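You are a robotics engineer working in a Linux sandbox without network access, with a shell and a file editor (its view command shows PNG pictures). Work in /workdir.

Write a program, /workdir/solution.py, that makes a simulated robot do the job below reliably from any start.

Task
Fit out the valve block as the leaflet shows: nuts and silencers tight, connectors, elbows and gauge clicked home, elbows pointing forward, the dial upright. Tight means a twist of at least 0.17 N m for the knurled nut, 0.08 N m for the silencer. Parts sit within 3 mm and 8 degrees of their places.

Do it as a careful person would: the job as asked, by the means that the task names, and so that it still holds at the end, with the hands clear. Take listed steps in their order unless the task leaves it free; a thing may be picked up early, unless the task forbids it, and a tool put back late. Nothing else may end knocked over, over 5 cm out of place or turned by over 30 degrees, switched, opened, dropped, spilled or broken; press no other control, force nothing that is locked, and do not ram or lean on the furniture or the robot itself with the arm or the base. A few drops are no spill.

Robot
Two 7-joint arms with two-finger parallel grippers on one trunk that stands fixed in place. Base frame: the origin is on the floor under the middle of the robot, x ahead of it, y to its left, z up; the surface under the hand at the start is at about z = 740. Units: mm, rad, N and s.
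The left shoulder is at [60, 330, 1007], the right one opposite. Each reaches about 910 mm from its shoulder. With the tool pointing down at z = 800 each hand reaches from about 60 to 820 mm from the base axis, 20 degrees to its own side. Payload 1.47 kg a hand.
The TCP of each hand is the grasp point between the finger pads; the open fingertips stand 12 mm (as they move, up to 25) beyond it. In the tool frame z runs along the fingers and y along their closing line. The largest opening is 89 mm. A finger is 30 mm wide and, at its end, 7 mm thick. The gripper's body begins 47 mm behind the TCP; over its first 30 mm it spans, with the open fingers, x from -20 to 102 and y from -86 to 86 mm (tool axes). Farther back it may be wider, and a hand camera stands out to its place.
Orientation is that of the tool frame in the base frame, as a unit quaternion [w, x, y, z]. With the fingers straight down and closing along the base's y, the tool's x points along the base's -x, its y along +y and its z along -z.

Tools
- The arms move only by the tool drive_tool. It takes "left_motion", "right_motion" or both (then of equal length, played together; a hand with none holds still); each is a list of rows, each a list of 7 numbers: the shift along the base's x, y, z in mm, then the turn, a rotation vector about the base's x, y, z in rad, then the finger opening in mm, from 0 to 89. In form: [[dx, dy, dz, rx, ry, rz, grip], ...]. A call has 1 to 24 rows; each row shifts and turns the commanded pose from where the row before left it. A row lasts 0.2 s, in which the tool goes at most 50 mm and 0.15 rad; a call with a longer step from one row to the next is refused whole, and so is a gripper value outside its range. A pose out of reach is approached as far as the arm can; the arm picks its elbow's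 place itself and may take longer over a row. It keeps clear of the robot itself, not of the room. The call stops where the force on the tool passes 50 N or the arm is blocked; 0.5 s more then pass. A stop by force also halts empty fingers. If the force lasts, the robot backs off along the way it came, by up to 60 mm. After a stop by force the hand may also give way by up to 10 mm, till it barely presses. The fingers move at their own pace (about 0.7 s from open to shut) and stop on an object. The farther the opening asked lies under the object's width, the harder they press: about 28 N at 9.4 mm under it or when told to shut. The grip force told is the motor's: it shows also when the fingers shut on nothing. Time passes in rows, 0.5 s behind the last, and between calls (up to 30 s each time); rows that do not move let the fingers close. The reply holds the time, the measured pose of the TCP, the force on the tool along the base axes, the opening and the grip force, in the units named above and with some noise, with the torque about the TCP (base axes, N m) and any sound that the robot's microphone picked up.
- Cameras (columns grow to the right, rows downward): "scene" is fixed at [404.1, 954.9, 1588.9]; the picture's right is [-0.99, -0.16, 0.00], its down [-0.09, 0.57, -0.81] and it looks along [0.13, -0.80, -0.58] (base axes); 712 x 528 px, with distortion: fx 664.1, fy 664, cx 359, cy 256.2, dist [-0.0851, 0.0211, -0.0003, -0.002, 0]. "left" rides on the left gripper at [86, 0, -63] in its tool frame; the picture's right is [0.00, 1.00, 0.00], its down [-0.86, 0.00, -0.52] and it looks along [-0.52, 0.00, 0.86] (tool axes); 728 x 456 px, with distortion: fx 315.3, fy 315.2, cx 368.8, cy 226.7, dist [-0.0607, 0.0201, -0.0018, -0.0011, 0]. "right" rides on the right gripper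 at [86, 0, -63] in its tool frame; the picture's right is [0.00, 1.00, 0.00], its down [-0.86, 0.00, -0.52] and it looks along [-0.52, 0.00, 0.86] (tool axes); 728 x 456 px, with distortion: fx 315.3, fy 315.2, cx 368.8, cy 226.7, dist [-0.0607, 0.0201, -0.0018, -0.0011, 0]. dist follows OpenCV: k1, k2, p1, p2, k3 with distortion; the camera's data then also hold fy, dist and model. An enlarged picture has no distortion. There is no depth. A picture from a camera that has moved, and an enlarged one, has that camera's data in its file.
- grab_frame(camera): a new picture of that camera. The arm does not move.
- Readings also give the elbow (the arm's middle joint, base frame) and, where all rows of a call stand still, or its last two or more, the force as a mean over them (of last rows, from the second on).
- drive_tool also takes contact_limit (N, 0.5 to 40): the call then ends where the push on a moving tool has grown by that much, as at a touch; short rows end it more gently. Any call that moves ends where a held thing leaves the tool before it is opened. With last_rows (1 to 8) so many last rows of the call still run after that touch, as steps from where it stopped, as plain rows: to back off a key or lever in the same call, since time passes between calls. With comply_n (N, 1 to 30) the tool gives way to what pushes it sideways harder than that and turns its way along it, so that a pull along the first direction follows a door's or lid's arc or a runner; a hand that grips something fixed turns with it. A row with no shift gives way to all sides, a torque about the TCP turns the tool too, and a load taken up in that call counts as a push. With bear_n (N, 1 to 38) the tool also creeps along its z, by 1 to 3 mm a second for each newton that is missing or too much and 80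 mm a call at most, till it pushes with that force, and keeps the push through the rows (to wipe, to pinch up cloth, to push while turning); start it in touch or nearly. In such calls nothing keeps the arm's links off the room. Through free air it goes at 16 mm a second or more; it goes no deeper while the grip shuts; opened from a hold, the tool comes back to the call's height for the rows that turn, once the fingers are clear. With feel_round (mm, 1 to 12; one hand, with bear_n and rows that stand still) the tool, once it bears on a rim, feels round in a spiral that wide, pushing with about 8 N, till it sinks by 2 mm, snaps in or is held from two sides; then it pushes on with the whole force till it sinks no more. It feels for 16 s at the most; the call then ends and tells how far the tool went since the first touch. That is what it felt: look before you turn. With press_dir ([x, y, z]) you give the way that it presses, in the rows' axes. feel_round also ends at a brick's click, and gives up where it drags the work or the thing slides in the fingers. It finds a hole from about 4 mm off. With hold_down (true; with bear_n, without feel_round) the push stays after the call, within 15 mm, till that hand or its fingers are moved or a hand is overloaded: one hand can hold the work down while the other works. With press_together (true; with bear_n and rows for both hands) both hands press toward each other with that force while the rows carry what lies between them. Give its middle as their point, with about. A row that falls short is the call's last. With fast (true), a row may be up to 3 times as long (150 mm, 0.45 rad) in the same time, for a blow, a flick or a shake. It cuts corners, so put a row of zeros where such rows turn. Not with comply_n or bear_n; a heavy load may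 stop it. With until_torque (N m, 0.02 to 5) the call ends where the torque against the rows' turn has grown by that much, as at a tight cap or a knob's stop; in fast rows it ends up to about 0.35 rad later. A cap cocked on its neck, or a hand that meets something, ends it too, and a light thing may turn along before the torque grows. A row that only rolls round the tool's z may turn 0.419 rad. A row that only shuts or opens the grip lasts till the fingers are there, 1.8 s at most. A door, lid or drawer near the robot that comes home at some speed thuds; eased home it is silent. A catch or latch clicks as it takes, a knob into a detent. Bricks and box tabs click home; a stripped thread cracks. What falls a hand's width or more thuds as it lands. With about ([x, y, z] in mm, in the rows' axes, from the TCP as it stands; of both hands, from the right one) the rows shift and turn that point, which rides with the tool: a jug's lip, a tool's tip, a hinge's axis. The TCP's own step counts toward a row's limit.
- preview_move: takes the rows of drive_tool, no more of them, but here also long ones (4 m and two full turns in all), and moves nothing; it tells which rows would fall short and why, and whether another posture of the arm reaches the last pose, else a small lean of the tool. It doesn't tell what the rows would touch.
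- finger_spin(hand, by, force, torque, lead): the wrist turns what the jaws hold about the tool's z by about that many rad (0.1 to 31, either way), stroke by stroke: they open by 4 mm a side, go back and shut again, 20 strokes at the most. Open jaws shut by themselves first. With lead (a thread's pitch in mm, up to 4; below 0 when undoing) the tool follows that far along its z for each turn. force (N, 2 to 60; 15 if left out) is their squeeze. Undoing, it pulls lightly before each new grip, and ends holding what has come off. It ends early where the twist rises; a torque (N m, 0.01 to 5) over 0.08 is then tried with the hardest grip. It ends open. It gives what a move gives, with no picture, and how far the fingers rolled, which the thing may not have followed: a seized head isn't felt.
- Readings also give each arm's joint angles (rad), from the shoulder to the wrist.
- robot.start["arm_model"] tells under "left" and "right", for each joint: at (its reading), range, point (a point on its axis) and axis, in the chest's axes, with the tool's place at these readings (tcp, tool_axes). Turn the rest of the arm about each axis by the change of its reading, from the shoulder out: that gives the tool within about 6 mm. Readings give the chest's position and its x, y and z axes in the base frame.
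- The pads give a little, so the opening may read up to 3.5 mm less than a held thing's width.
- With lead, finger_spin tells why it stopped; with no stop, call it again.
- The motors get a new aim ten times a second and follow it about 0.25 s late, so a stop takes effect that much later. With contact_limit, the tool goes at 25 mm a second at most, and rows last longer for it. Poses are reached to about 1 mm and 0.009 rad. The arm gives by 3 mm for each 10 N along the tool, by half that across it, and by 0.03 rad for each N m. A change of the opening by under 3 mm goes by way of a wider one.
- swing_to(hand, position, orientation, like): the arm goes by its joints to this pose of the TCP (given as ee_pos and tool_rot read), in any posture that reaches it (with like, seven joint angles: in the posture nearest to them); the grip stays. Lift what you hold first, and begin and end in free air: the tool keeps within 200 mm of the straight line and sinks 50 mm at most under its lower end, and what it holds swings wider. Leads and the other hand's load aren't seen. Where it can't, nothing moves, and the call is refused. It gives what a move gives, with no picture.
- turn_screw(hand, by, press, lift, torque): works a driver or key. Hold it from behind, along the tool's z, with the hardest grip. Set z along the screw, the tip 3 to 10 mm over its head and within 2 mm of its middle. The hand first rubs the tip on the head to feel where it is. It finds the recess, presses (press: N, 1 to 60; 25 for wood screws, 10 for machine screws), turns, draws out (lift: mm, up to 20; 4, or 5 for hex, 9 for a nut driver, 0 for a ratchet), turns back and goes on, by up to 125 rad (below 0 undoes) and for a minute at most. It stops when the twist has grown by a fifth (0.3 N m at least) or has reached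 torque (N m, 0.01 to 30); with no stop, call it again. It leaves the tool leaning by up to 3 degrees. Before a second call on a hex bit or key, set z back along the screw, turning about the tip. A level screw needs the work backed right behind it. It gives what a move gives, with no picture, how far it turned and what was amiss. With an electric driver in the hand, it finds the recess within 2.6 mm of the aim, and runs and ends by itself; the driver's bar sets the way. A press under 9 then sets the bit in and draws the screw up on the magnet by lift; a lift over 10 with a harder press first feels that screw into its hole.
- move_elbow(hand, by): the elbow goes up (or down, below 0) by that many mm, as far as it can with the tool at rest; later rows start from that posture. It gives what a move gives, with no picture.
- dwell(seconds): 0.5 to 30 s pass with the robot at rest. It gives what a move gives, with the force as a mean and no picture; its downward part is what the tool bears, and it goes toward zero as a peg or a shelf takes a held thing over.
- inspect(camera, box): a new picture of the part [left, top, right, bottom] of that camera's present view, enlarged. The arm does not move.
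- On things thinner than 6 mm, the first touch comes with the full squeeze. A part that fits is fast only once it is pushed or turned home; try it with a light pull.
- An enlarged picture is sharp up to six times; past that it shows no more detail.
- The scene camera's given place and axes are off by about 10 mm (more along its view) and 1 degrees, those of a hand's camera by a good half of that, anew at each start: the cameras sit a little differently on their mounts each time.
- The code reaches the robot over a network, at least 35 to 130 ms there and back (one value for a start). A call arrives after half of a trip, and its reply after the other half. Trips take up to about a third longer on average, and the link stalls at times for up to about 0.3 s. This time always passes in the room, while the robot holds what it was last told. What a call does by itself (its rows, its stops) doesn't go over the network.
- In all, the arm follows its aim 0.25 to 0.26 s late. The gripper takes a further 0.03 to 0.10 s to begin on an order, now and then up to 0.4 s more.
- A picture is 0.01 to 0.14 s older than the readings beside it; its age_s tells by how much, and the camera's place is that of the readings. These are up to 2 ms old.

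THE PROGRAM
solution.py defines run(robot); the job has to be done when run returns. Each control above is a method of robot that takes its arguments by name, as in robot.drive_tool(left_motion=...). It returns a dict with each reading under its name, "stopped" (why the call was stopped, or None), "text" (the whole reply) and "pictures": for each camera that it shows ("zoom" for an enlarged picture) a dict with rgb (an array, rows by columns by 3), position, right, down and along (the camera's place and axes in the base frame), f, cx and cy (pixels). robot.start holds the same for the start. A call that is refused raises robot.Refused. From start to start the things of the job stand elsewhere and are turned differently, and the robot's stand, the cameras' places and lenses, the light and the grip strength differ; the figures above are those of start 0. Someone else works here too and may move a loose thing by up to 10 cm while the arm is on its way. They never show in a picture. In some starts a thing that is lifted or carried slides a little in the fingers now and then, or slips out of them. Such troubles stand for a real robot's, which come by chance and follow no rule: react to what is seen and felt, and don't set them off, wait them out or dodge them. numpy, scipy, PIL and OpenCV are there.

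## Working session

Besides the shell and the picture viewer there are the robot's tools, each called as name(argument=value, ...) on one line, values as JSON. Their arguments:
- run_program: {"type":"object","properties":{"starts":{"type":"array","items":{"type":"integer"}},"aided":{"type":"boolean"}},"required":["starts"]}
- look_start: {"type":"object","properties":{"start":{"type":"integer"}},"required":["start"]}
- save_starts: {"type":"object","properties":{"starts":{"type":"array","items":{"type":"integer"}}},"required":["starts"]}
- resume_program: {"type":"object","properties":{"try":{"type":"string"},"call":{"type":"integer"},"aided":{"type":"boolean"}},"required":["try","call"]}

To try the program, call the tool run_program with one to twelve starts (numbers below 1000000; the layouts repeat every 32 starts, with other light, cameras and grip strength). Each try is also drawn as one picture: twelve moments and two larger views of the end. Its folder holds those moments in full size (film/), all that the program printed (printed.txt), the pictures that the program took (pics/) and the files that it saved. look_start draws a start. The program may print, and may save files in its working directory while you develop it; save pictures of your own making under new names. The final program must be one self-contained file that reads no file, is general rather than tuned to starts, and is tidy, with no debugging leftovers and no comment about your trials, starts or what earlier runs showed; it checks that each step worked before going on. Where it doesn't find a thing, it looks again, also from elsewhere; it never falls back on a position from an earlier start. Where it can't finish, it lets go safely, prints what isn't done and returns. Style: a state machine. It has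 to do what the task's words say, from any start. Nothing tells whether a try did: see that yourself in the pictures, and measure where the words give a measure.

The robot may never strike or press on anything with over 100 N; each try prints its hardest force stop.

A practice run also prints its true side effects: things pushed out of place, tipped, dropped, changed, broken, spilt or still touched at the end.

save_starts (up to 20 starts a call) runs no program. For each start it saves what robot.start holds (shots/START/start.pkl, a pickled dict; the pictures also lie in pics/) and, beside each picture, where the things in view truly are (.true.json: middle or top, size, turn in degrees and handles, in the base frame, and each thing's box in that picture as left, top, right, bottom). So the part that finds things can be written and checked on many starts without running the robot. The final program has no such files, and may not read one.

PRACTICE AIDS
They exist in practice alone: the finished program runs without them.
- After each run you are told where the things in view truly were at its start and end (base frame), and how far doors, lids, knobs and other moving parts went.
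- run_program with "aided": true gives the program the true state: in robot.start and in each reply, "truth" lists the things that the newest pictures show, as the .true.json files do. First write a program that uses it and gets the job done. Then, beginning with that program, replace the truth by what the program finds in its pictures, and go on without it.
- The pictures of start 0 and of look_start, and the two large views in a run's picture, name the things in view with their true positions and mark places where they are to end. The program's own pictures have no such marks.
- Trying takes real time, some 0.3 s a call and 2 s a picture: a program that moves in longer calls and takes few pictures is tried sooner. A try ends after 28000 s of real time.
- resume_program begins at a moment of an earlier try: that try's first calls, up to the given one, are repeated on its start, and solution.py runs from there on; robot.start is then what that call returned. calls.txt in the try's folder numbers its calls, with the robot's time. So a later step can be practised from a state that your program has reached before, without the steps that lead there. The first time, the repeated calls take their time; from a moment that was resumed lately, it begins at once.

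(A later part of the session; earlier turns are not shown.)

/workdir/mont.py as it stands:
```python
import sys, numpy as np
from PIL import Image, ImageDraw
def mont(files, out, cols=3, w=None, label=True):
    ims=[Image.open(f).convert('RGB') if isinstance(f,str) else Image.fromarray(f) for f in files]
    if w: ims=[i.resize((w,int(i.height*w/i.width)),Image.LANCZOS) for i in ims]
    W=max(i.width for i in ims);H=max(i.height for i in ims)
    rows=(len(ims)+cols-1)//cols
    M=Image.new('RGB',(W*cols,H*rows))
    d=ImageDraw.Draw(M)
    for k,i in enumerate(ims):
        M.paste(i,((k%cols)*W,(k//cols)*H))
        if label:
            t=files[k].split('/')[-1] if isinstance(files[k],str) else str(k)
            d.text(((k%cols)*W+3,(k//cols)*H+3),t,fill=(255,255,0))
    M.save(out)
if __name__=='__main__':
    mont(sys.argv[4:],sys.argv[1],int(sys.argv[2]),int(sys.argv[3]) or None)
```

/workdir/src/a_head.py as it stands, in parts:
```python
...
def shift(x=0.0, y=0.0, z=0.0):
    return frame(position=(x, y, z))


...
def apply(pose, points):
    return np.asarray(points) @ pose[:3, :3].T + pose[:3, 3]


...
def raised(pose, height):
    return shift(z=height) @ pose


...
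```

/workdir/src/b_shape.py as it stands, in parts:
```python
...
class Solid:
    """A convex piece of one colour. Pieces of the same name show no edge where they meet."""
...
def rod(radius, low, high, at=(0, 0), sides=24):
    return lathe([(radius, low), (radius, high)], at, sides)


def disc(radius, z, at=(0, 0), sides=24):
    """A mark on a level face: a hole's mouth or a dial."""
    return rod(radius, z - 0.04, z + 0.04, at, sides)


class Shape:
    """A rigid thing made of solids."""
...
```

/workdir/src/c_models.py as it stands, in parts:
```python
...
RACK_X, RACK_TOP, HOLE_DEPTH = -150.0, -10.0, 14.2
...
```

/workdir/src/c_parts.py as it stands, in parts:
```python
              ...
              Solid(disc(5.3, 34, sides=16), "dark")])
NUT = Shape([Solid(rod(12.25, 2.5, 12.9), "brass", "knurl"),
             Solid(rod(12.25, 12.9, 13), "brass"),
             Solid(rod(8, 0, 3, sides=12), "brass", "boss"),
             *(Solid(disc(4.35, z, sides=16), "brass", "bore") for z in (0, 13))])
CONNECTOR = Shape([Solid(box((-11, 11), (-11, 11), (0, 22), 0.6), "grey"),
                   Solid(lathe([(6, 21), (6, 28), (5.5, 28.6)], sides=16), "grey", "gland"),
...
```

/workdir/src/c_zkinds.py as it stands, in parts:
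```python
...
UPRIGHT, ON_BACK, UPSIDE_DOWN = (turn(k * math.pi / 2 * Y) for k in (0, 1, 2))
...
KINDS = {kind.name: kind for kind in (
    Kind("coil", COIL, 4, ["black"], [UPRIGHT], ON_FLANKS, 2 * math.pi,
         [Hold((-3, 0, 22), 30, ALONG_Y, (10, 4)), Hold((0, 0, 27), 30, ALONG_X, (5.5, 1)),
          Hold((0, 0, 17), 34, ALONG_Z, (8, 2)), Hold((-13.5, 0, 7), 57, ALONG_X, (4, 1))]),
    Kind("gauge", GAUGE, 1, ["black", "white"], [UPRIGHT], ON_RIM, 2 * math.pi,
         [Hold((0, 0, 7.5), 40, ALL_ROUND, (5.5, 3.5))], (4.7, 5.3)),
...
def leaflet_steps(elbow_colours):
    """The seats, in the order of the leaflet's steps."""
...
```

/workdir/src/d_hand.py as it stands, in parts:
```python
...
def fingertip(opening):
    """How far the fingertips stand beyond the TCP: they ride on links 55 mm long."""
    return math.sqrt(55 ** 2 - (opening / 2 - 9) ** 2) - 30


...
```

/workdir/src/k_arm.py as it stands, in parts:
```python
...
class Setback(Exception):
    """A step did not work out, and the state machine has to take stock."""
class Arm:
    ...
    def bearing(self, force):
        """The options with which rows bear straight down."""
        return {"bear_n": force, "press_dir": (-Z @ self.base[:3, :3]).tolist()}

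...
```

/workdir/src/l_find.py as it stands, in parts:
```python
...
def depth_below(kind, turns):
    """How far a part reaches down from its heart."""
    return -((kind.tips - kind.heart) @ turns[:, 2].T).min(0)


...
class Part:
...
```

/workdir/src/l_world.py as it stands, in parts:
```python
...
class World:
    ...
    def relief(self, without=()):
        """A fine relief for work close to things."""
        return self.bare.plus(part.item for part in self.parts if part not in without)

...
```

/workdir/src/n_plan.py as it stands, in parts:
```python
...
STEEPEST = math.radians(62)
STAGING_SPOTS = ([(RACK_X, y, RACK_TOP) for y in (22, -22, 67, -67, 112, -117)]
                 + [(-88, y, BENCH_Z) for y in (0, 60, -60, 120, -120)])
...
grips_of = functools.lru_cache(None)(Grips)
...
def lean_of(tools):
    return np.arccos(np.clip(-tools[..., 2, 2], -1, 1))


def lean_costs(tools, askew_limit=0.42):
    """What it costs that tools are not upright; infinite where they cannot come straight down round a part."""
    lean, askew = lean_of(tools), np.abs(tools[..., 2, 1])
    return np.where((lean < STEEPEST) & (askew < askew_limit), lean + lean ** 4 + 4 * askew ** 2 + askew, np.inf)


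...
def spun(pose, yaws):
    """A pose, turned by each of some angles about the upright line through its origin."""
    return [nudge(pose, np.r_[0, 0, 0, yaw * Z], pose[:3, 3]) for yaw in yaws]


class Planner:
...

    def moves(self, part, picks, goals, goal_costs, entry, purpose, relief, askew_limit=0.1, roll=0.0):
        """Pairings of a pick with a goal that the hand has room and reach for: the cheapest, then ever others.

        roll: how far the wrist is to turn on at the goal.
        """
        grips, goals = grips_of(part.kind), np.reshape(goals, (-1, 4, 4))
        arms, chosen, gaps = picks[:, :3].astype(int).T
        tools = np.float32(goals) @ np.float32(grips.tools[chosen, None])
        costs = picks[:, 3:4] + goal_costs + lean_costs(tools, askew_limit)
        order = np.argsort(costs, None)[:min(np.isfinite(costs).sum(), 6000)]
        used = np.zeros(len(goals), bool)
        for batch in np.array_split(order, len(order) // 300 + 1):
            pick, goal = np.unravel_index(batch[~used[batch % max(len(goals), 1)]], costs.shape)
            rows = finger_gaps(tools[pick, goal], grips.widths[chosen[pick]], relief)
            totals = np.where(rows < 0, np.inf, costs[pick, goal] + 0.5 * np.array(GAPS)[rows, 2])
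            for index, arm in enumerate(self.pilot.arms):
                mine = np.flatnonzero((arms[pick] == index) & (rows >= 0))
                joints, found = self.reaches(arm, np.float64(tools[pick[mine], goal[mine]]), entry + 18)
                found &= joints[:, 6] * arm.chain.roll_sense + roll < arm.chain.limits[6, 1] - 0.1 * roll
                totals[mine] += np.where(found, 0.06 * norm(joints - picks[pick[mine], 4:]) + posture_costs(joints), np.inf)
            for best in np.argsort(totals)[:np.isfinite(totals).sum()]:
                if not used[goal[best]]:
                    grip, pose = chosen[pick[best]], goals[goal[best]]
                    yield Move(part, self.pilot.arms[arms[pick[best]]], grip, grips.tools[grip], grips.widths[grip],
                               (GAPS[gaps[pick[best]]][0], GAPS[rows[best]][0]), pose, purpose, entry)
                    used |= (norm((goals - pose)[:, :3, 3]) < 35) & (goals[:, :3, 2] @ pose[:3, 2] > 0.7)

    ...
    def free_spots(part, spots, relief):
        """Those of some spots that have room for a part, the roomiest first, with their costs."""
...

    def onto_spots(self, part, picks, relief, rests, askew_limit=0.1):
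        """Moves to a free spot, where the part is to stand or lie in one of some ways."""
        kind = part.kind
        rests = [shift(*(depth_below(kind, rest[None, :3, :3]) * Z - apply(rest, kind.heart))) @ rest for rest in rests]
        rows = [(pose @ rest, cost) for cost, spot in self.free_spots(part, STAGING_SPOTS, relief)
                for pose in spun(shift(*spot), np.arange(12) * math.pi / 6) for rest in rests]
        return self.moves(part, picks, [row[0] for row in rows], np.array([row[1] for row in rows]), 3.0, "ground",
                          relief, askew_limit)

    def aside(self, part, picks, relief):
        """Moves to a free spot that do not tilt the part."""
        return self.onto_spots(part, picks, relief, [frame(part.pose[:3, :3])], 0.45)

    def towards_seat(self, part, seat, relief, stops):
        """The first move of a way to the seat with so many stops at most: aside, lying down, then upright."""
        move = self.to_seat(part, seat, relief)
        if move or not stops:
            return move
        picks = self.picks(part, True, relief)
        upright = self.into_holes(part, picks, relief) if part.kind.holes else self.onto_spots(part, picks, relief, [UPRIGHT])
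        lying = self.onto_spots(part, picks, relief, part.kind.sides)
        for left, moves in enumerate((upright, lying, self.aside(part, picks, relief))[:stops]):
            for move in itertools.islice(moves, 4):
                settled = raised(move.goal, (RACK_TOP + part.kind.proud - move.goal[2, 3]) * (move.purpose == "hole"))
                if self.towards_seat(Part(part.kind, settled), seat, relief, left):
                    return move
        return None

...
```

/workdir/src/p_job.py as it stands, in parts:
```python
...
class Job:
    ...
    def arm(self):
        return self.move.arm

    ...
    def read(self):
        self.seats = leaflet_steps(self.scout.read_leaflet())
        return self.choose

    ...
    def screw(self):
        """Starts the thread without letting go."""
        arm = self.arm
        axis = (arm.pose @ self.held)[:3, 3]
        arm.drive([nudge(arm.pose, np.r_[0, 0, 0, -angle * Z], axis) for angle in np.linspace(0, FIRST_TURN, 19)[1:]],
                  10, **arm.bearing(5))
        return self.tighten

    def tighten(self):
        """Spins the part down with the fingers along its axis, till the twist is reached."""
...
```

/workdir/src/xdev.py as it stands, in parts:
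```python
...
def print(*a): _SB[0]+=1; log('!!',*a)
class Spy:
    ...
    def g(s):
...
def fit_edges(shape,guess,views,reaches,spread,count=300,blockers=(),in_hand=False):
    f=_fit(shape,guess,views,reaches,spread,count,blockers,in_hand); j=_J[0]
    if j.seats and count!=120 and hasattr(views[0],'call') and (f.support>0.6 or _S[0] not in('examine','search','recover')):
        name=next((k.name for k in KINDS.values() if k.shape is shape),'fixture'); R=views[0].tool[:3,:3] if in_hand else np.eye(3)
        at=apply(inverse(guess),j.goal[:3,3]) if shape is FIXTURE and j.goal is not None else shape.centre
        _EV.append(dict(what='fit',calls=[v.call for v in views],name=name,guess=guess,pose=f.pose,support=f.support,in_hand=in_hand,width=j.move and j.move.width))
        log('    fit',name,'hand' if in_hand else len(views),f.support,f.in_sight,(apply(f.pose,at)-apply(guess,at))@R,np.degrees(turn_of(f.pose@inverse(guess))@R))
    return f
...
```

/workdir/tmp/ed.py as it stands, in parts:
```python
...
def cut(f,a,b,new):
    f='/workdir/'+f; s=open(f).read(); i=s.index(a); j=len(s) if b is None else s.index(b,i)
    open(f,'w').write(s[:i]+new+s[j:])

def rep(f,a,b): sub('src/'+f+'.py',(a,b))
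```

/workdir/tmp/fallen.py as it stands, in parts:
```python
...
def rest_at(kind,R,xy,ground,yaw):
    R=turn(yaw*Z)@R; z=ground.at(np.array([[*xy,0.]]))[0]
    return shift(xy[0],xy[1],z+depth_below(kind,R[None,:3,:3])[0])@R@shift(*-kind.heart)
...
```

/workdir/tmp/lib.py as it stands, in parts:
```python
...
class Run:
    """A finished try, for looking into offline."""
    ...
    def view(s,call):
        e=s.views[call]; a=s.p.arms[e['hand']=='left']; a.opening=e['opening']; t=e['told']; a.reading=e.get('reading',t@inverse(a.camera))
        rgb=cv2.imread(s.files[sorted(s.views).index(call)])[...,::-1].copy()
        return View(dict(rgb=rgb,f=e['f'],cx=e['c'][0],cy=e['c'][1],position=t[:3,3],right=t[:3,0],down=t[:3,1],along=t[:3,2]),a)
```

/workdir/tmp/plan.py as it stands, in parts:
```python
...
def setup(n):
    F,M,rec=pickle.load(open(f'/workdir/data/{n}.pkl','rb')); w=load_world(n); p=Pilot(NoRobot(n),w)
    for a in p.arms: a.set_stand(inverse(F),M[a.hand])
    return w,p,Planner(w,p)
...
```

```bash
cd /workdir; cat src/l_world.py src/o_scout.py; cat tmp/ed.py
```

```text
# --------------------------------------------------------------------------- what stands where

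class World:
    """What is known of the bench: the furnishings, and the parts that are not in a hand."""

    def __init__(self):
        self.leaflet, self.trays, self.ground, self.bare = None, {}, None, None
        self.parts = []
        self.doubts = {}            # for each kind, where the latest views showed its colours unexplained
        self.overview_key, self.overview_relief = None, None

    def tall(self):
        """What the arms must keep away from. Till the leaflet is found, it may stand anywhere behind the block."""
        leaflets = [self.leaflet] if self.leaflet is not None else [shift(110, y, BENCH_Z) for y in (-120, 300)]
        return [(ROOM, HERE)] + [(LEAFLET, pose) for pose in leaflets]

    def furnishings(self):
        trays = [(TRAYS[colour], pose) for colour, pose in self.trays.items()]
        return [(BENCH, HERE), (FIXTURE, HERE), (BYSTANDERS, HERE)] + self.tall() + trays

    def items(self, without=()):
        return self.furnishings() + [part.item for part in self.parts if part not in without]

    def loose(self, kind=None):
        return [part for part in self.parts if part.seat is None and kind in (None, part.kind)]

    def lacks(self, kind):
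        return sum(part.kind is kind for part in self.parts) < kind.count

    def overview(self):
        """A coarse relief for moves through the air. It allows for a loose part at any place."""
        fitted = [part.item for part in self.parts if part.seat]
        if self.overview_key != len(fitted):
            self.overview_key = len(fitted)
            self.overview_relief = Relief([(FIXTURE, HERE), (BYSTANDERS, HERE)] + fitted, (0, 0), 640, 6.0, BENCH_Z + 56)
        return self.overview_relief

    def lay_out(self, views):
        """Finds the leaflet and the trays."""
        leaflet = find_leaflet(views)
        self.leaflet = self.leaflet if leaflet is None else leaflet
        for colour in TRAYS:
            pose = find_tray(views, colour)
            if pose is not None:
                self.trays[colour] = pose
        self.ground = Relief([(FIXTURE, HERE)] + [(TRAYS[colour], pose) for colour, pose in self.trays.items()],
                             (0, 60), 500, 2.0)
        self.bare = Relief(self.furnishings()[1:], (0, 50), 600, 1.5)

    def relief(self, without=()):
        """A fine relief for work close to things."""
        return self.bare.plus(part.item for part in self.parts if part not in without)

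    def headroom(self, tool, opening, load=None):
        """How far the tool must rise for the pads and their load to be clear over all that is near them."""
        points = pad_points(round(opening))
        points = apply(tool, points if load is None else np.vstack([points, load]))
        relief = Relief(self.items(), tool[:3, 3], 90, 1.5)
        tops = relief.at(points, 9)
        return max((tops - points[:, 2])[tops < 100].max(initial=-9) + 7, 0)

    def overhang(self, points):
        """How far points before the block must go forward to be out from under the fitted parts."""
        roofs = Relief([part.item for part in self.parts if part.seat], (BLOCK_FRONT, 0), 160, 1.0)
        return next((step for step in range(10) if (roofs.at(points - step * X, 2) < points[:, 2] + 5).all()), 0)

    def update(self, views, centre, radius, target=None):
        """Brings the loose parts round a point up to date. A target is measured anew, and given back if still there."""
        fixed = self.items(without=self.loose())
        evidence = [Evidence(view, fixed) for view in views]
        scores = {part: agreement(part.kind, part.pose, best_views(evidence, part.heart, 3))
                  for part in self.loose() if part is not target and norm(part.heart - centre) < radius + 80}
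        self.parts = [part for part in self.parts if part is not target and (scores.get(part) or 1) > 0.05]
        confirmed = [part for part in self.loose() if scores.get(part)]
        self.paint(evidence, [part for part in self.loose() if part in scores])
        if target:
            near = best_views(evidence, target.heart, 3)
            again = near and find_at(target.kind, target.heart, near, self.ground, self.items(), target)
            target = again if again and again.likely else None
            if target:
                self.parts.append(target)
                confirmed.append(target)
                self.paint(evidence, [target])
        spots = self.spots(centre, radius)
        for kind in KINDS.values():
            self.add_finds(kind, evidence, spots, confirmed)
        return target

    def spots(self, centre, radius):
        """A grid of points on the ground round a point."""
        xs, ys = (np.arange(max(middle - radius, low), min(middle + radius, high), 3.0)
                  for middle, low, high in zip(centre, (-272, -402), (340, 560)))
        spots = level_grid(xs, ys, 0)
        spots[..., 2] = self.ground.at(spots)
        return spots

    def add_finds(self, kind, evidence, spots, confirmed):
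        """Adds the parts that the views newly show. One too many means that a part out of sight was moved here."""
        room = kind.count - sum(part.kind is kind and bool(part.seat or part in confirmed) for part in self.parts)
        if room <= 0:
            return
        finds, self.doubts[kind] = find_all(kind, evidence, spots, self.ground, self.items(), room + 2)
        finds = finds[:room]
        for find in finds:
            if not self.lacks(kind):
                if find.support < 0.75:
                    continue
                unseen = [part for part in self.loose(kind) if part not in confirmed and part not in finds]
                self.parts.remove(min(unseen, key=lambda part: norm(part.heart - find.heart)))
            self.parts.append(find)
        self.paint(evidence, [find for find in finds if find in self.parts])

    @staticmethod
    def paint(evidence, parts):
        for seen in evidence if parts else ():
            seen.paint([part.item for part in parts])


# ------------------------------------------------------------------------------ looking about

def off_axis(cameras, point):
    return norm(np.cross(cameras[:, :3, 2], unit(point - cameras[:, :3, 3])))


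def facing(point, side):
    """A cost for cameras that favours a straight look at a point from one side."""
    return lambda cameras: 3 * norm(unit(cameras[:, :3, 3] - point) - side) + 2 * off_axis(cameras, point)


class Scout:
    """Finds out with the hand cameras where everything is."""

    def __init__(self, world, pilot):
        self.world, self.pilot = world, pilot

    def nearest_first(self, point):
        return self.pilot.arms[::-1] if point[1] > 170 else self.pilot.arms

    def view_by_either(self, point, span, distances, cost):
        return next(filter(None, (self.pilot.look(arm, point, span, distances, cost) for arm in self.nearest_first(point))), None)

    def top_view(self, arm, point, span=330, distance=300):
        return self.pilot.look(arm, np.array(point, float), span, (distance, distance + 40),
                               lambda cameras: facing(point, Z)(cameras) + np.abs(cameras[:, 0, 0]))

    def slant_view(self, arm, yaw, lean):
        """The block and the rack, seen with the tool turned and leant by about so much."""
        point = np.array([-65.0, 20 + 40 * arm.side, 0])
        wanted = turn(arm.side * yaw * Z) @ turn(lean * Y) @ DOWN @ CAMERA_IN_TOOL
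        return self.pilot.look(arm, point, 280, (260,), lambda cameras: (
            3 * norm(turn_of(cameras @ inverse(wanted))) + 2 * off_axis(cameras, point)))

    def close_views(self, point, count, span=110):
        """Near views of a point from different sides, past what stands round it."""
        relief, views = self.world.relief(), []

        def cost(cameras):
            lines = unit(cameras[:, :3, 3] - point)
            blocked = ~relief.clears(point + lines[:, None] * np.arange(35, 110, 8)[:, None], 7.5, 0)
            alike = sum(np.abs(lines[:, :2] @ unit(view.eye - point)[:2]) for view in views)
            return (2 * off_axis(cameras, point) + 4 * np.abs(lines[:, 2] - 0.85) + 2 * blocked + 4 * alike
                    + 0.004 * norm(cameras[:, :3, 3] - point) + CHANCE.uniform(0, 0.1, len(cameras)))

        for _ in range(count):
            views += filter(None, [self.view_by_either(point, span, (180, 220, 270), cost)])
        return views

    def sweep(self, arm, jitter=0.0):
        """Views from above of the arm's half of the bench."""
        rows = (100, 300) if arm.side > 0 else (-100, -290)
        spots = [(x, y, BENCH_Z) for k, y in enumerate(rows) for x in (-170, -30, 110)[::1 - 2 * k]]
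        views = [self.top_view(arm, spot + CHANCE.uniform(-jitter, jitter, 3) * (1, 1, 0)) for spot in spots]
        return list(filter(None, views))

    def find_block(self):
        """Puts the block's frame roughly in place."""
        arms = self.pilot.arms
        views = itertools.chain((arm.first_picture() for arm in arms),
                                (self.top_view(arm, (-60, y, 0), 500, 380) for arm in arms for y in (0, 120, -120)))
        fit = next(filter(None, (view and sight_fixture(view, 200) for view in views)), None)
        if not fit:
            raise Setback("the valve block is not in sight")
        base = inverse(shift(*fit.pose[:2, 3]) @ turn(heading(fit.pose[:3, 0]) * Z)) @ arms[0].base
        for arm in arms:
            arm.set_stand(base, arm.mount)

    def survey(self):
        """Calibrates the cameras on the block, and finds the leaflet, the trays and the parts."""
        self.find_block()
        slant, steep, sightings = [], [], []
        for arm in self.pilot.arms:
            for count, (yaw, lean) in enumerate(((0, 0.04), (1.57, 0.54), (3.14, 0.24), (4.6, 0.24), (0.8, 0.3), (2.3, 0.3))):
                if count < 4 or sum(view.arm is arm for view, _ in sightings) < 3:
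                    view = self.slant_view(arm, yaw, lean)
                    slant += filter(None, [view])
                    sightings += self.sightings([view])
            if not any(view.arm is arm for view, _ in sightings):
                raise Setback(f"the {arm.hand} camera does not see the valve block")
            steep += self.sweep(arm)
        calibrate(sightings + self.sightings(steep), self.pilot.arms)
        for arm in self.pilot.arms:
            arm.tint = camera_tint([view for view in slant + steep if view.arm is arm])
        for view in slant + steep:
            view.settle()
        self.world.lay_out(steep)
        self.world.update(slant + steep, np.zeros(3), 600)

    @staticmethod
    def sightings(views):
        fits = [(view, sight_fixture(view, 30)) for view in views if view]
        return [(view, fit) for view, fit in fits if fit]

    def read_leaflet(self):
        """The elbows' colours, from left to right."""
        if self.world.leaflet is None:
            raise Setback("the leaflet is not in sight")
        point = apply(self.world.leaflet, ELBOWS_ON_PAGE.mean(0))
        for yaw in (0, 0.5, -0.5):
            side = apply(turn((yaw + CHANCE.uniform(-0.2, 0.2)) * Z), (-0.62, 0, 0.78))
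            view = self.view_by_either(point, 160, (260, 320), facing(point, side))
            colours = view and read_elbow_colours(view, self.world.leaflet)
            if colours:
                return colours
        raise Setback("the leaflet cannot be read")

    def searching_views(self, kind, places):
        """Ever other views in which a part may show, each with the middle and the radius of what they cover."""
        for place in places:
            place = np.array([*place[:2], BENCH_Z])
            views = filter(None, (self.top_view(arm, place) for arm in self.nearest_first(place)))
            yield list(itertools.islice(views, 1)), place, 220
        yield [view for arm in self.pilot.arms for view in self.sweep(arm, 45)], np.zeros(3), 600
        for place in self.world.doubts.get(kind, []):
            yield self.close_views(place, 2, 130), place, 70

    def search(self, kind, places):
        """Looks for a part of a kind: round some places, all over the bench, then from close by where in doubt."""
        known = len(self.world.loose(kind))
        for views, centre, radius in self.searching_views(kind, places):
            if views:
                self.world.update(views, centre, radius)
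            if len(self.world.loose(kind)) > known:
                return


def sub(f,*pairs):
    f='/workdir/'+f; s=open(f).read()
    for a,b in pairs:
        assert a in s,(f,a)
        s=s.replace(a,b)
    open(f,'w').write(s)
def cut(f,a,b,new):
    f='/workdir/'+f; s=open(f).read(); i=s.index(a); j=len(s) if b is None else s.index(b,i)
    open(f,'w').write(s[:i]+new+s[j:])

def rep(f,a,b): sub('src/'+f+'.py',(a,b))
```

```bash
cd /workdir; cat > tmp/n2.py <<'E'
exec(open('/workdir/tmp/lib.py').read())
def nut(R,rb,hb,H,bore):
    return Shape([Solid(rod(R,hb+0.1,H-0.1),"brass","knurl"),*(Solid(rod(R,z,z+0.1),"brass") for z in (hb,H-0.1)),Solid(rod(rb,0.1,hb),"brass","boss"),Solid(rod(rb,0,0.1),"brass","foot"),*(Solid(disc(bore,z,sides=16),"brass","bore") for z in (0,H))])
r=Run('026_start42')
sets=[(((586,590),(82.5,-63.5)),UPSIDE_DOWN),(((571,573),(86.6,-75.4)),UPSIDE_DOWN),(((529,),(134.8,-109.7)),UPSIDE_DOWN),(((545,),(97.5,-72.5)),UPSIDE_DOWN),(((494,496,500),(-87.1,34)),UPRIGHT)]
V=[[r.view(c) for c in s[0][0]] for s in sets]
for R in (12.0,12.25):
 for rb in (8.5,8.8,9):
  for hb in (2.5,3,3.5):
   for H in (12.5,13):
    S=nut(R,rb,hb,H,4.35); out=[]
    for ((calls,at),rest),vs in zip(sets,V):
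        for rs in (rest,rest@UPSIDE_DOWN):
          pose=shift(*at,-30+H*(rs[2,2]<0))@rs
          f=fit_edges(S,pose,vs,(3,2,1.3,0.8,0.5),(2,2,0.6,0.002,0.002,0.002),300,[]); out.append(f.support)
    print(R,rb,hb,H,np.round(out[::2],2),np.round(out[1::2],2),'%.3f'%np.mean(out[::2]))
E
python3 tmp/n2.py
```

```text
12.0 8.5 2.5 12.5 [0.67 0.65 0.81 0.79 0.88] [0.54 0.51 0.79 0.73 0.52] 0.759
12.0 8.5 2.5 13 [0.68 0.68 0.84 0.81 0.88] [0.54 0.54 0.56 0.52 0.53] 0.780
12.0 8.5 3 12.5 [0.67 0.66 0.84 0.75 0.84] [0.52 0.52 0.71 0.63 0.46] 0.753
12.0 8.5 3 13 [0.69 0.69 0.88 0.81 0.88] [0.48 0.55 0.47 0.51 0.5 ] 0.790
12.0 8.5 3.5 12.5 [0.65 0.66 0.75 0.73 0.81] [0.49 0.52 0.55 0.56 0.41] 0.722
12.0 8.5 3.5 13 [0.66 0.67 0.78 0.73 0.87] [0.44 0.54 0.5  0.5  0.46] 0.740
12.0 8.8 2.5 12.5 [0.73 0.76 0.89 0.78 0.89] [0.51 0.51 0.61 0.62 0.5 ] 0.811
12.0 8.8 2.5 13 [0.72 0.77 0.9  0.85 0.9 ] [0.57 0.55 0.57 0.58 0.52] 0.830
12.0 8.8 3 12.5 [0.74 0.77 0.89 0.83 0.87] [0.52 0.54 0.7  0.66 0.45] 0.820
12.0 8.8 3 13 [0.75 0.79 0.92 0.84 0.88] [0.54 0.52 0.51 0.51 0.49] 0.835
12.0 8.8 3.5 12.5 [0.69 0.74 0.89 0.82 0.81] [0.49 0.56 0.58 0.67 0.4 ] 0.789
12.0 8.8 3.5 13 [0.74 0.72 0.92 0.86 0.86] [0.43 0.53 0.48 0.54 0.45] 0.820
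12.0 9 2.5 12.5 [0.72 0.76 0.89 0.78 0.88] [0.52 0.5  0.67 0.6  0.49] 0.807
12.0 9 2.5 13 [0.77 0.78 0.89 0.79 0.89] [0.54 0.54 0.54 0.51 0.52] 0.825
12.0 9 3 12.5 [0.76 0.79 0.88 0.79 0.85] [0.54 0.53 0.58 0.66 0.43] 0.815
12.0 9 3 13 [0.78 0.79 0.91 0.86 0.88] [0.47 0.54 0.63 0.56 0.49] 0.844
12.0 9 3.5 12.5 [0.77 0.78 0.84 0.83 0.8 ] [0.49 0.54 0.62 0.62 0.37] 0.805
12.0 9 3.5 13 [0.78 0.8  0.87 0.85 0.86] [0.43 0.53 0.49 0.58 0.44] 0.832
12.25 8.5 2.5 12.5 [0.73 0.73 0.77 0.78 0.94] [0.5  0.48 0.66 0.7  0.56] 0.790
12.25 8.5 2.5 13 [0.73 0.74 0.85 0.82 0.93] [0.56 0.51 0.57 0.51 0.55] 0.813
12.25 8.5 3 12.5 [0.74 0.74 0.85 0.75 0.94] [0.54 0.49 0.65 0.66 0.55] 0.805
12.25 8.5 3 13 [0.74 0.76 0.83 0.77 0.93] [0.55 0.55 0.52 0.52 0.56] 0.807
12.25 8.5 3.5 12.5 [0.72 0.73 0.76 0.73 0.91] [0.53 0.49 0.58 0.63 0.47] 0.769
12.25 8.5 3.5 13 [0.74 0.75 0.79 0.76 0.93] [0.55 0.53 0.52 0.5  0.55] 0.793
12.25 8.8 2.5 12.5 [0.79 0.86 0.9  0.83 0.94] [0.5  0.48 0.68 0.68 0.55] 0.863
12.25 8.8 2.5 13 [0.81 0.87 0.88 0.85 0.93] [0.54 0.52 0.59 0.56 0.56] 0.868
12.25 8.8 3 12.5 [0.81 0.88 0.92 0.82 0.93] [0.53 0.48 0.58 0.61 0.53] 0.872
12.25 8.8 3 13 [0.81 0.88 0.93 0.86 0.95] [0.55 0.53 0.56 0.5  0.55] 0.886
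12.25 8.8 3.5 12.5 [0.77 0.84 0.91 0.84 0.91] [0.53 0.5  0.58 0.62 0.47] 0.854
12.25 8.8 3.5 13 [0.78 0.84 0.9  0.86 0.94] [0.51 0.54 0.47 0.49 0.52] 0.866
12.25 9 2.5 12.5 [0.83 0.87 0.93 0.83 0.94] [0.51 0.48 0.67 0.68 0.55] 0.879
12.25 9 2.5 13 [0.83 0.87 0.91 0.86 0.94] [0.54 0.5  0.58 0.57 0.55] 0.881
12.25 9 3 12.5 [0.84 0.89 0.91 0.85 0.94] [0.54 0.5  0.64 0.62 0.52] 0.885
12.25 9 3 13 [0.86 0.89 0.91 0.87 0.94] [0.54 0.52 0.52 0.46 0.54] 0.895
12.25 9 3.5 12.5 [0.82 0.86 0.87 0.85 0.91] [0.52 0.49 0.58 0.68 0.45] 0.863
12.25 9 3.5 13 [0.84 0.88 0.88 0.87 0.92] [0.5  0.54 0.49 0.51 0.52] 0.879
```

```bash
cd /workdir; cat > /tmp/e1.py <<'E'
exec(open('/workdir/tmp/ed.py').read())
cut('src/c_parts.py','NUT = Shape(','CONNECTOR = ','''NUT = Shape([Solid(rod(12.25, 3.1, 12.9), "brass", "knurl"),
             *(Solid(rod(12.25, z, z + 0.1), "brass") for z in (3, 12.9)),
             Solid(rod(9, 0.1, 3), "brass", "boss"),
             Solid(rod(9, 0, 0.1), "brass", "foot"),
             *(Solid(disc(4.35, z, sides=16), "brass", "bore") for z in (0, 13))])
''')
rep('p_job','''                  10, **arm.bearing(5))
        return self.tighten''','''                  10, **arm.bearing(5))
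        if not 0.2 < self.height / self.move.entry < 0.8:
            raise Setback("the thread does not take")
        return self.tighten''')
cut('src/n_plan.py','    def onto_spots(','    def aside(','''    def onto_spots(self, part, picks, relief, rests, askew_limit=0.1):
        """Moves to a free spot, where the part is to stand or lie in one of some ways.

        A nut is too low for a leaning finger to set it right down, so it may be let go a little short.
        """
        kind = part.kind
        rests = [shift(*(depth_below(kind, rest[None, :3, :3]) * Z - apply(rest, kind.heart))) @ rest for rest in rests]
        shorts = (0, 4, 8, 11.5) if kind.shape is NUT and kind.rests[0][2, :3] @ part.pose[2, :3] < 0.9 else (0,)
        rows = [(raised(pose @ rest, short), cost + 0.15 * short) for cost, spot in self.free_spots(part, STAGING_SPOTS, relief)
                for pose in spun(shift(*spot), np.arange(12) * math.pi / 6) for rest in rests for short in shorts]
        return self.moves(part, picks, [row[0] for row in rows], np.array([row[1] for row in rows]), 3.0, "ground",
                          relief, askew_limit)

''')
rep('n_plan','''    def towards_seat(''','''    def settled(self, move):
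        """The pose in which the part comes to rest after a move."""
        kind = move.part.kind
        foot = move.goal[2, 3] - kind.proud if move.purpose == "hole" else apply(move.goal, kind.tips)[:, 2].min()
        return raised(move.goal, self.world.ground.at(apply(move.goal, kind.heart)[None])[0] - foot)

    def towards_seat(''')
rep('n_plan','''                settled = raised(move.goal, (RACK_TOP + part.kind.proud - move.goal[2, 3]) * (move.purpose == "hole"))
                if self.towards_seat(Part(part.kind, settled), seat, relief, left):''','''                if self.towards_seat(Part(part.kind, self.settled(move)), seat, relief, left):''')
E
python3 /tmp/e1.py; sed -i 's/part.pose=pl.settled(m) if hasattr(pl,.settled.) else/part.pose=pl.settled(m) if m.purpose in ("ground","hole") else/' tmp/fallen.py; cat src/d_hand.py; time python3 tmp/fallen.py 3 nut
```

```text
# ---------------------------------------------------------------------------------- the hand

CAMERA_IN_TOOL = frame(np.array([[0, -0.85603, -0.51693], [1, 0, 0], [0, -0.51693, 0.85603]]), (86, 0, -63))
WIDEST = 89.0


def fingertip(opening):
    """How far the fingertips stand beyond the TCP: they ride on links 55 mm long."""
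    return math.sqrt(55 ** 2 - (opening / 2 - 9) ** 2) - 30


def finger_pieces(opening):
    """Corners of the pads, their backs and the links, in the tool frame."""
    tip, gap = fingertip(opening), opening / 2
    knee_y, knee_z = 51 + 0.44 * opening, -35 - 0.35 * opening
    link = [(x, y, z) for x in (-13, 13) for y, z in
            ((gap + 3, tip - 46), (gap + 13, tip - 39), (knee_y, knee_z + 2), (knee_y, knee_z - 6), (30, -85))]
    left = [box((-15, 15), (gap, gap + 7), (tip - 40, tip)),
            box((-8, 8), (gap + 6, gap + 13), (tip - 46, tip - 7.5)), np.array(link)]
    return left + [piece * (1, -1, 1) for piece in left]


HAND_BODY = [np.vstack([box((-25, 25), (-50, 50), (-48, -47)), box((-36, 36), (-46, 46), (-150, -120))]),
             rod(39, -215, -150, sides=8),
             box((-56, -30), (-18, 18), (-122, -79)),
             box((72, 107), (-15, 15), (-97, -57)),
             np.vstack([box((30, 40), (-8, 8), (-128, -114)), box((72, 82), (-8, 8), (-97, -83))])]


def skin(pieces, spacing):
    """Points along the edges and across the faces of convex pieces."""
    points = []
    for corners in pieces:
        triangles = corners[ConvexHull(corners).simplices]
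        for start, end in zip(triangles.reshape(-1, 3), np.roll(triangles, 1, 1).reshape(-1, 3)):
            points.append(np.linspace(start, end, int(norm(end - start) / spacing) + 2))
    points = np.vstack(pieces + points)
    return points[np.unique((points / (0.8 * spacing)).round(), axis=0, return_index=True)[1]]


@functools.lru_cache(None)
def hand_points(opening):
    """Points all over the hand, widely spaced."""
    return skin(finger_pieces(opening) + HAND_BODY, 20)


@functools.lru_cache(None)
def pad_points(opening):
    """Points on the pads and their backs, closely spaced."""
    pieces = finger_pieces(opening)
    return skin(pieces[:2] + pieces[3:5], 4)


@functools.lru_cache(None)
def body_points(opening):
    """Points on the rest of the hand."""
    return np.vstack([skin(finger_pieces(opening)[2::3], 10), skin(HAND_BODY, 16)])


def finger_shape(opening):
    return Shape([Solid(piece, "black") for piece in finger_pieces(opening)])


nut [0.] (-90, 40) 3s  Lground7/0(w24.5)^0 Rground30/60(w24.5)^8 Rfit0/0(w24.5)
nut [0.] (135, -60) 3s  Rground17/15(w24.5)^0 Rground60/30(w24.5)^4 Rfit0/0(w24.5)
nut [0.] (-60, -300) 3s  Rground7/0(w24.5)^0 Rground30/60(w24.5)^4 Rfit0/0(w24.5)
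nut [1.] (-90, 40) 28s  Rpush0/0(w0) Rpush0/0(w0)
nut [1.] (135, -60) 3s  Rground30/60(w24.5)^11 Rground30/60(w24.5)^4 Rfit0/0(w24.5)
nut [1.] (-60, -300) 3s  Rground30/60(w24.5)^11 Rground60/30(w24.5)^4 Rfit0/0(w24.5)
nut [-1.] (-90, 40) 0s  Rfit0/0(w24.5)
nut [-1.] (135, -60) 1s  Rground15/15(w24.5)^0 Rfit0/0(w24.5)
nut [-1.] (-60, -300) 0s  Rfit0/0(w24.5)
real	0m46.463s
user	0m42.405s
sys	0m4.047s
```

```bash
cd /workdir; cat > tmp/f3.py <<'E'
src=open('tmp/fallen.py').read().split("n=int(sys.argv[1])")[0]; exec(src)
w,p,pl=setup(3); seats=leaflet_steps(['blue','red','blue','red']); kind=KINDS['nut']; k=6; w.parts=[]
for s in seats[:k]: s.part=Part(s.kind,s.pose,seat=s); w.parts.append(s.part)
seat=seats[k]; relief=w.relief()
for xy in ((-90,40),(-150,22),(-150,-67),(-88,-120),(-88,120),(-220,0),(-220,-100),(-60,-200),(100,0)):
    part=Part(kind,rest_at(kind,UPSIDE_DOWN,xy,w.ground,0.3)); t=time.time()
    picks=pl.picks(part,True,relief); g=grips_of(kind); leans=np.degrees(lean_of(part.pose@g.tools[picks[:,1].astype(int)])).round()
    ms=list(itertools.islice(pl.onto_spots(part,picks,relief,kind.sides),4))
    print(xy,collections.Counter(leans.tolist()),[(m.goal[:3,3].round(),bool(pl.towards_seat(Part(kind,pl.settled(m)),seat,relief,1))) for m in ms],time.time()-t)
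E
python3 tmp/f3.py
```

```text
(-90, 40) Counter({0.0: 414, 15.0: 151, 30.0: 60}) [] 1.6807901859283447
(-150, 22) Counter({0.0: 460, 15.0: 181, 30.0: 81}) [] 1.2201521396636963
(-150, -67) Counter({0.0: 460, 15.0: 158, 30.0: 71}) [] 1.0079712867736816
(-88, -120) Counter({0.0: 226, 15.0: 108, 30.0: 48}) [] 0.7308595180511475
(-88, 120) Counter({0.0: 460, 15.0: 164, 30.0: 64}) [] 1.3259515762329102
(-220, 0) Counter({0.0: 452, 15.0: 180, 30.0: 84}) [] 1.0498147010803223
(-220, -100) Counter({0.0: 450, 15.0: 178, 30.0: 70}) [] 1.1327588558197021
(-60, -200) Counter({0.0: 30, 15.0: 20, 30.0: 12}) [(array([-154.,   28.,   14.]), True), (array([-150.,  -15.,   14.]), True), (array([-146.,   16.,   14.]), True), (array([-154.,   73.,   14.]), True)] 4.007460117340088
(100, 0) Counter({15.0: 9}) [] 0.249100923538208
```

```bash
cd /workdir; cat > /tmp/e1.py <<'E'
exec(open('/workdir/tmp/ed.py').read())
cut('src/n_plan.py','    def onto_spots(','    def aside(','''    def onto_spots(self, part, picks, relief, rests, askew_limit=0.1):
        """Moves to a free spot, where the part is to stand or lie in one of some ways."""
        kind = part.kind
        rests = [shift(*(depth_below(kind, rest[None, :3, :3]) * Z - apply(rest, kind.heart))) @ rest for rest in rests]
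        rows = [(pose @ rest, cost, spot[2]) for cost, spot in self.free_spots(part, STAGING_SPOTS, relief)
                for pose in spun(shift(*spot), np.arange(12) * math.pi / 6) for rest in rests]
        goals, costs, floors = (np.array([row[k] for row in rows]) for k in range(3))
        return self.moves(part, picks, goals, costs, 3.0, "ground", relief, askew_limit, floors=floors)

''')
rep('n_plan','''relief, askew_limit=0.1, roll=0.0):''','''relief, askew_limit=0.1, roll=0.0, floors=-999):''')
rep('n_plan','''        roll: how far the wrist is to turn on at the goal.
''','''        roll: how far the wrist is to turn on at the goal. floors: the ground's height at the goals.
''')
rep('n_plan','''        costs = picks[:, 3:4] + goal_costs + lean_costs(tools, askew_limit)
''','''        shorts = np.maximum(floors + 1.3 - lowest_corner(tools, grips.widths[chosen, None]), 0)
        tools[..., 2, 3] += shorts
        costs = picks[:, 3:4] + goal_costs + lean_costs(tools, askew_limit)
        costs += np.where(shorts <= (NUT_DROP if part.kind.shape is NUT else 0.5), 0.15 * shorts, np.inf)
''')
rep('n_plan','''grip, pose = chosen[pick[best]], goals[goal[best]]''','''grip, pose = chosen[pick[best]], raised(goals[goal[best]], shorts[pick[best], goal[best]])''')
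rep('n_plan','''STAGING_SPOTS =''','''NUT_DROP = 12           # a nut is too low for leaning fingers to set it right down, so it may fall by this much
STAGING_SPOTS =''')
rep('d_hand','''    return math.sqrt(55 ** 2 - (opening / 2 - 9) ** 2) - 30
''','''    return np.sqrt(55 ** 2 - (opening / 2 - 9) ** 2) - 30


def lowest_corner(tools, openings):
    """The height of the fingertips' lowest corner, for poses of the tool."""
    across, closing, along, height = np.moveaxis(tools[..., 2, :], -1, 0)
    return height + along * fingertip(openings) - 15 * np.abs(across) - (openings / 2 + 7) * np.abs(closing)
''')
E
python3 /tmp/e1.py; python3 tmp/f3.py;  time python3 tmp/fallen.py 3 nut connector; cat tmp/pall.sh
```

```text
(-90, 40) Counter({0.0: 414, 15.0: 151, 30.0: 60}) [(array([-146.,   28.,   13.]), True), (array([-146.,  -16.,   13.]), True), (array([-146.,   73.,   13.]), True), (array([-146.,  -61.,   13.]), True)] 4.018188953399658
(-150, 22) Counter({0.0: 460, 15.0: 181, 30.0: 81}) [(array([-146.,  -16.,   13.]), True), (array([-154.,  -16.,   13.]), True), (array([-156.,  -26.,   13.]), True), (array([-146.,  -28.,   13.]), True)] 4.023685932159424
(-150, -67) Counter({0.0: 460, 15.0: 158, 30.0: 71}) [(array([-146.,   28.,   13.]), True), (array([-146.,  -16.,   13.]), True), (array([-154.,   28.,   13.]), True), (array([-156.,   18.,   13.]), True)] 3.8509891033172607
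(-88, -120) Counter({0.0: 226, 15.0: 108, 30.0: 48}) [(array([-146.,   28.,   13.]), True), (array([-146.,  -16.,   13.]), True), (array([-146.,   73.,   13.]), True), (array([-146.,  -61.,   13.]), True)] 3.7643353939056396
(-88, 120) Counter({0.0: 460, 15.0: 164, 30.0: 64}) [(array([-146.,   28.,   13.]), True), (array([-146.,  -16.,   13.]), True), (array([-146.,   73.,   13.]), True), (array([-146.,   16.,   13.]), True)] 3.7533035278320312
(-220, 0) Counter({0.0: 452, 15.0: 180, 30.0: 84}) [(array([-146.,   28.,   13.]), True), (array([-156.,   18.,   13.]), True), (array([-146.,  -16.,   13.]), True), (array([-154.,   28.,   13.]), True)] 3.923466444015503
(-220, -100) Counter({0.0: 450, 15.0: 178, 30.0: 70}) [(array([-146.,   28.,   13.]), True), (array([-146.,  -16.,   13.]), True), (array([-154.,   28.,   13.]), True), (array([-156.,   18.,   13.]), True)] 3.775932788848877
(-60, -200) Counter({0.0: 30, 15.0: 20, 30.0: 12}) [(array([-154.,   28.,   13.]), True), (array([-150.,  -15.,   13.]), True), (array([-146.,   16.,   13.]), True), (array([-154.,   73.,   13.]), True)] 3.3980231285095215
(100, 0) Counter({15.0: 9}) [] 0.18244242668151855
nut [0.] (-90, 40) 2s  Lground7/0(w24.5)^0 Rground30/60(w24.5)^7 Rfit0/0(w24.5)
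nut [0.] (135, -60) 2s  Rground17/15(w24.5)^0 Rground30/60(w24.5)^2 Rfit0/0(w24.5)
nut [0.] (-60, -300) 2s  Rground7/0(w24.5)^0 Rground30/60(w24.5)^2 Rfit0/0(w24.5)
nut [1.] (-90, 40) 3s  Lground30/60(w24.5)^11 Lground30/60(w24.5)^2 Rfit0/0(w24.5)
nut [1.] (135, -60) 2s  Rground30/60(w24.5)^11 Rground30/60(w24.5)^2 Rfit0/0(w24.5)
nut [1.] (-60, -300) 2s  Rground30/60(w24.5)^11 Rground30/60(w24.5)^2 Rfit0/0(w24.5)
nut [-1.] (-90, 40) 0s  Rfit0/0(w24.5)
nut [-1.] (135, -60) 1s  Rground15/15(w24.5)^0 Rfit0/0(w24.5)
nut [-1.] (-60, -300) 0s  Rfit0/0(w24.5)
connector [0.] (-90, 40) 1s  Lground0/0(w22)^-0 Lground60/30(w22)^0 Rfit0/0(w22)
connector [0.] (135, -60) 1s  Rground30/30(w22)^-0 Rground60/30(w22)^0 Lfit0/0(w22)
connector [0.] (-60, -300) 1s  Rground0/0(w22)^-0 Lground60/30(w22)^0 Lfit0/0(w22)
connector [-1.] (-90, 40) 0s  Rfit0/0(w22)
connector [-1.] (135, -60) 0s  Rground15/15(w22)^0 Rfit0/0(w22)
connector [-1.] (-60, -300) 0s  Rfit0/0(w22)
connector [1.] (-90, 40) 2s  Lground30/60(w22)^-0 Lground60/30(w22)^0 Rfit0/0(w22)
connector [1.] (135, -60) 2s  Rground15/15(w22)^0 Rground60/30(w22)^0 Rground60/30(w22)^0 Lfit0/0(w22)
connector [1.] (-60, -300) 1s  Rground30/60(w22)^-0 Rground60/30(w22)^0 Rfit0/0(w22)
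(python3 tmp/plan.py 0 2 3 4 5 > tmp/o1 2>&1 & python3 tmp/plan.py 6 7 8 9 10 11 > tmp/o2 2>&1; wait); cat tmp/o1 tmp/o2
real	0m25.958s
user	0m25.612s
sys	0m0.327s
```

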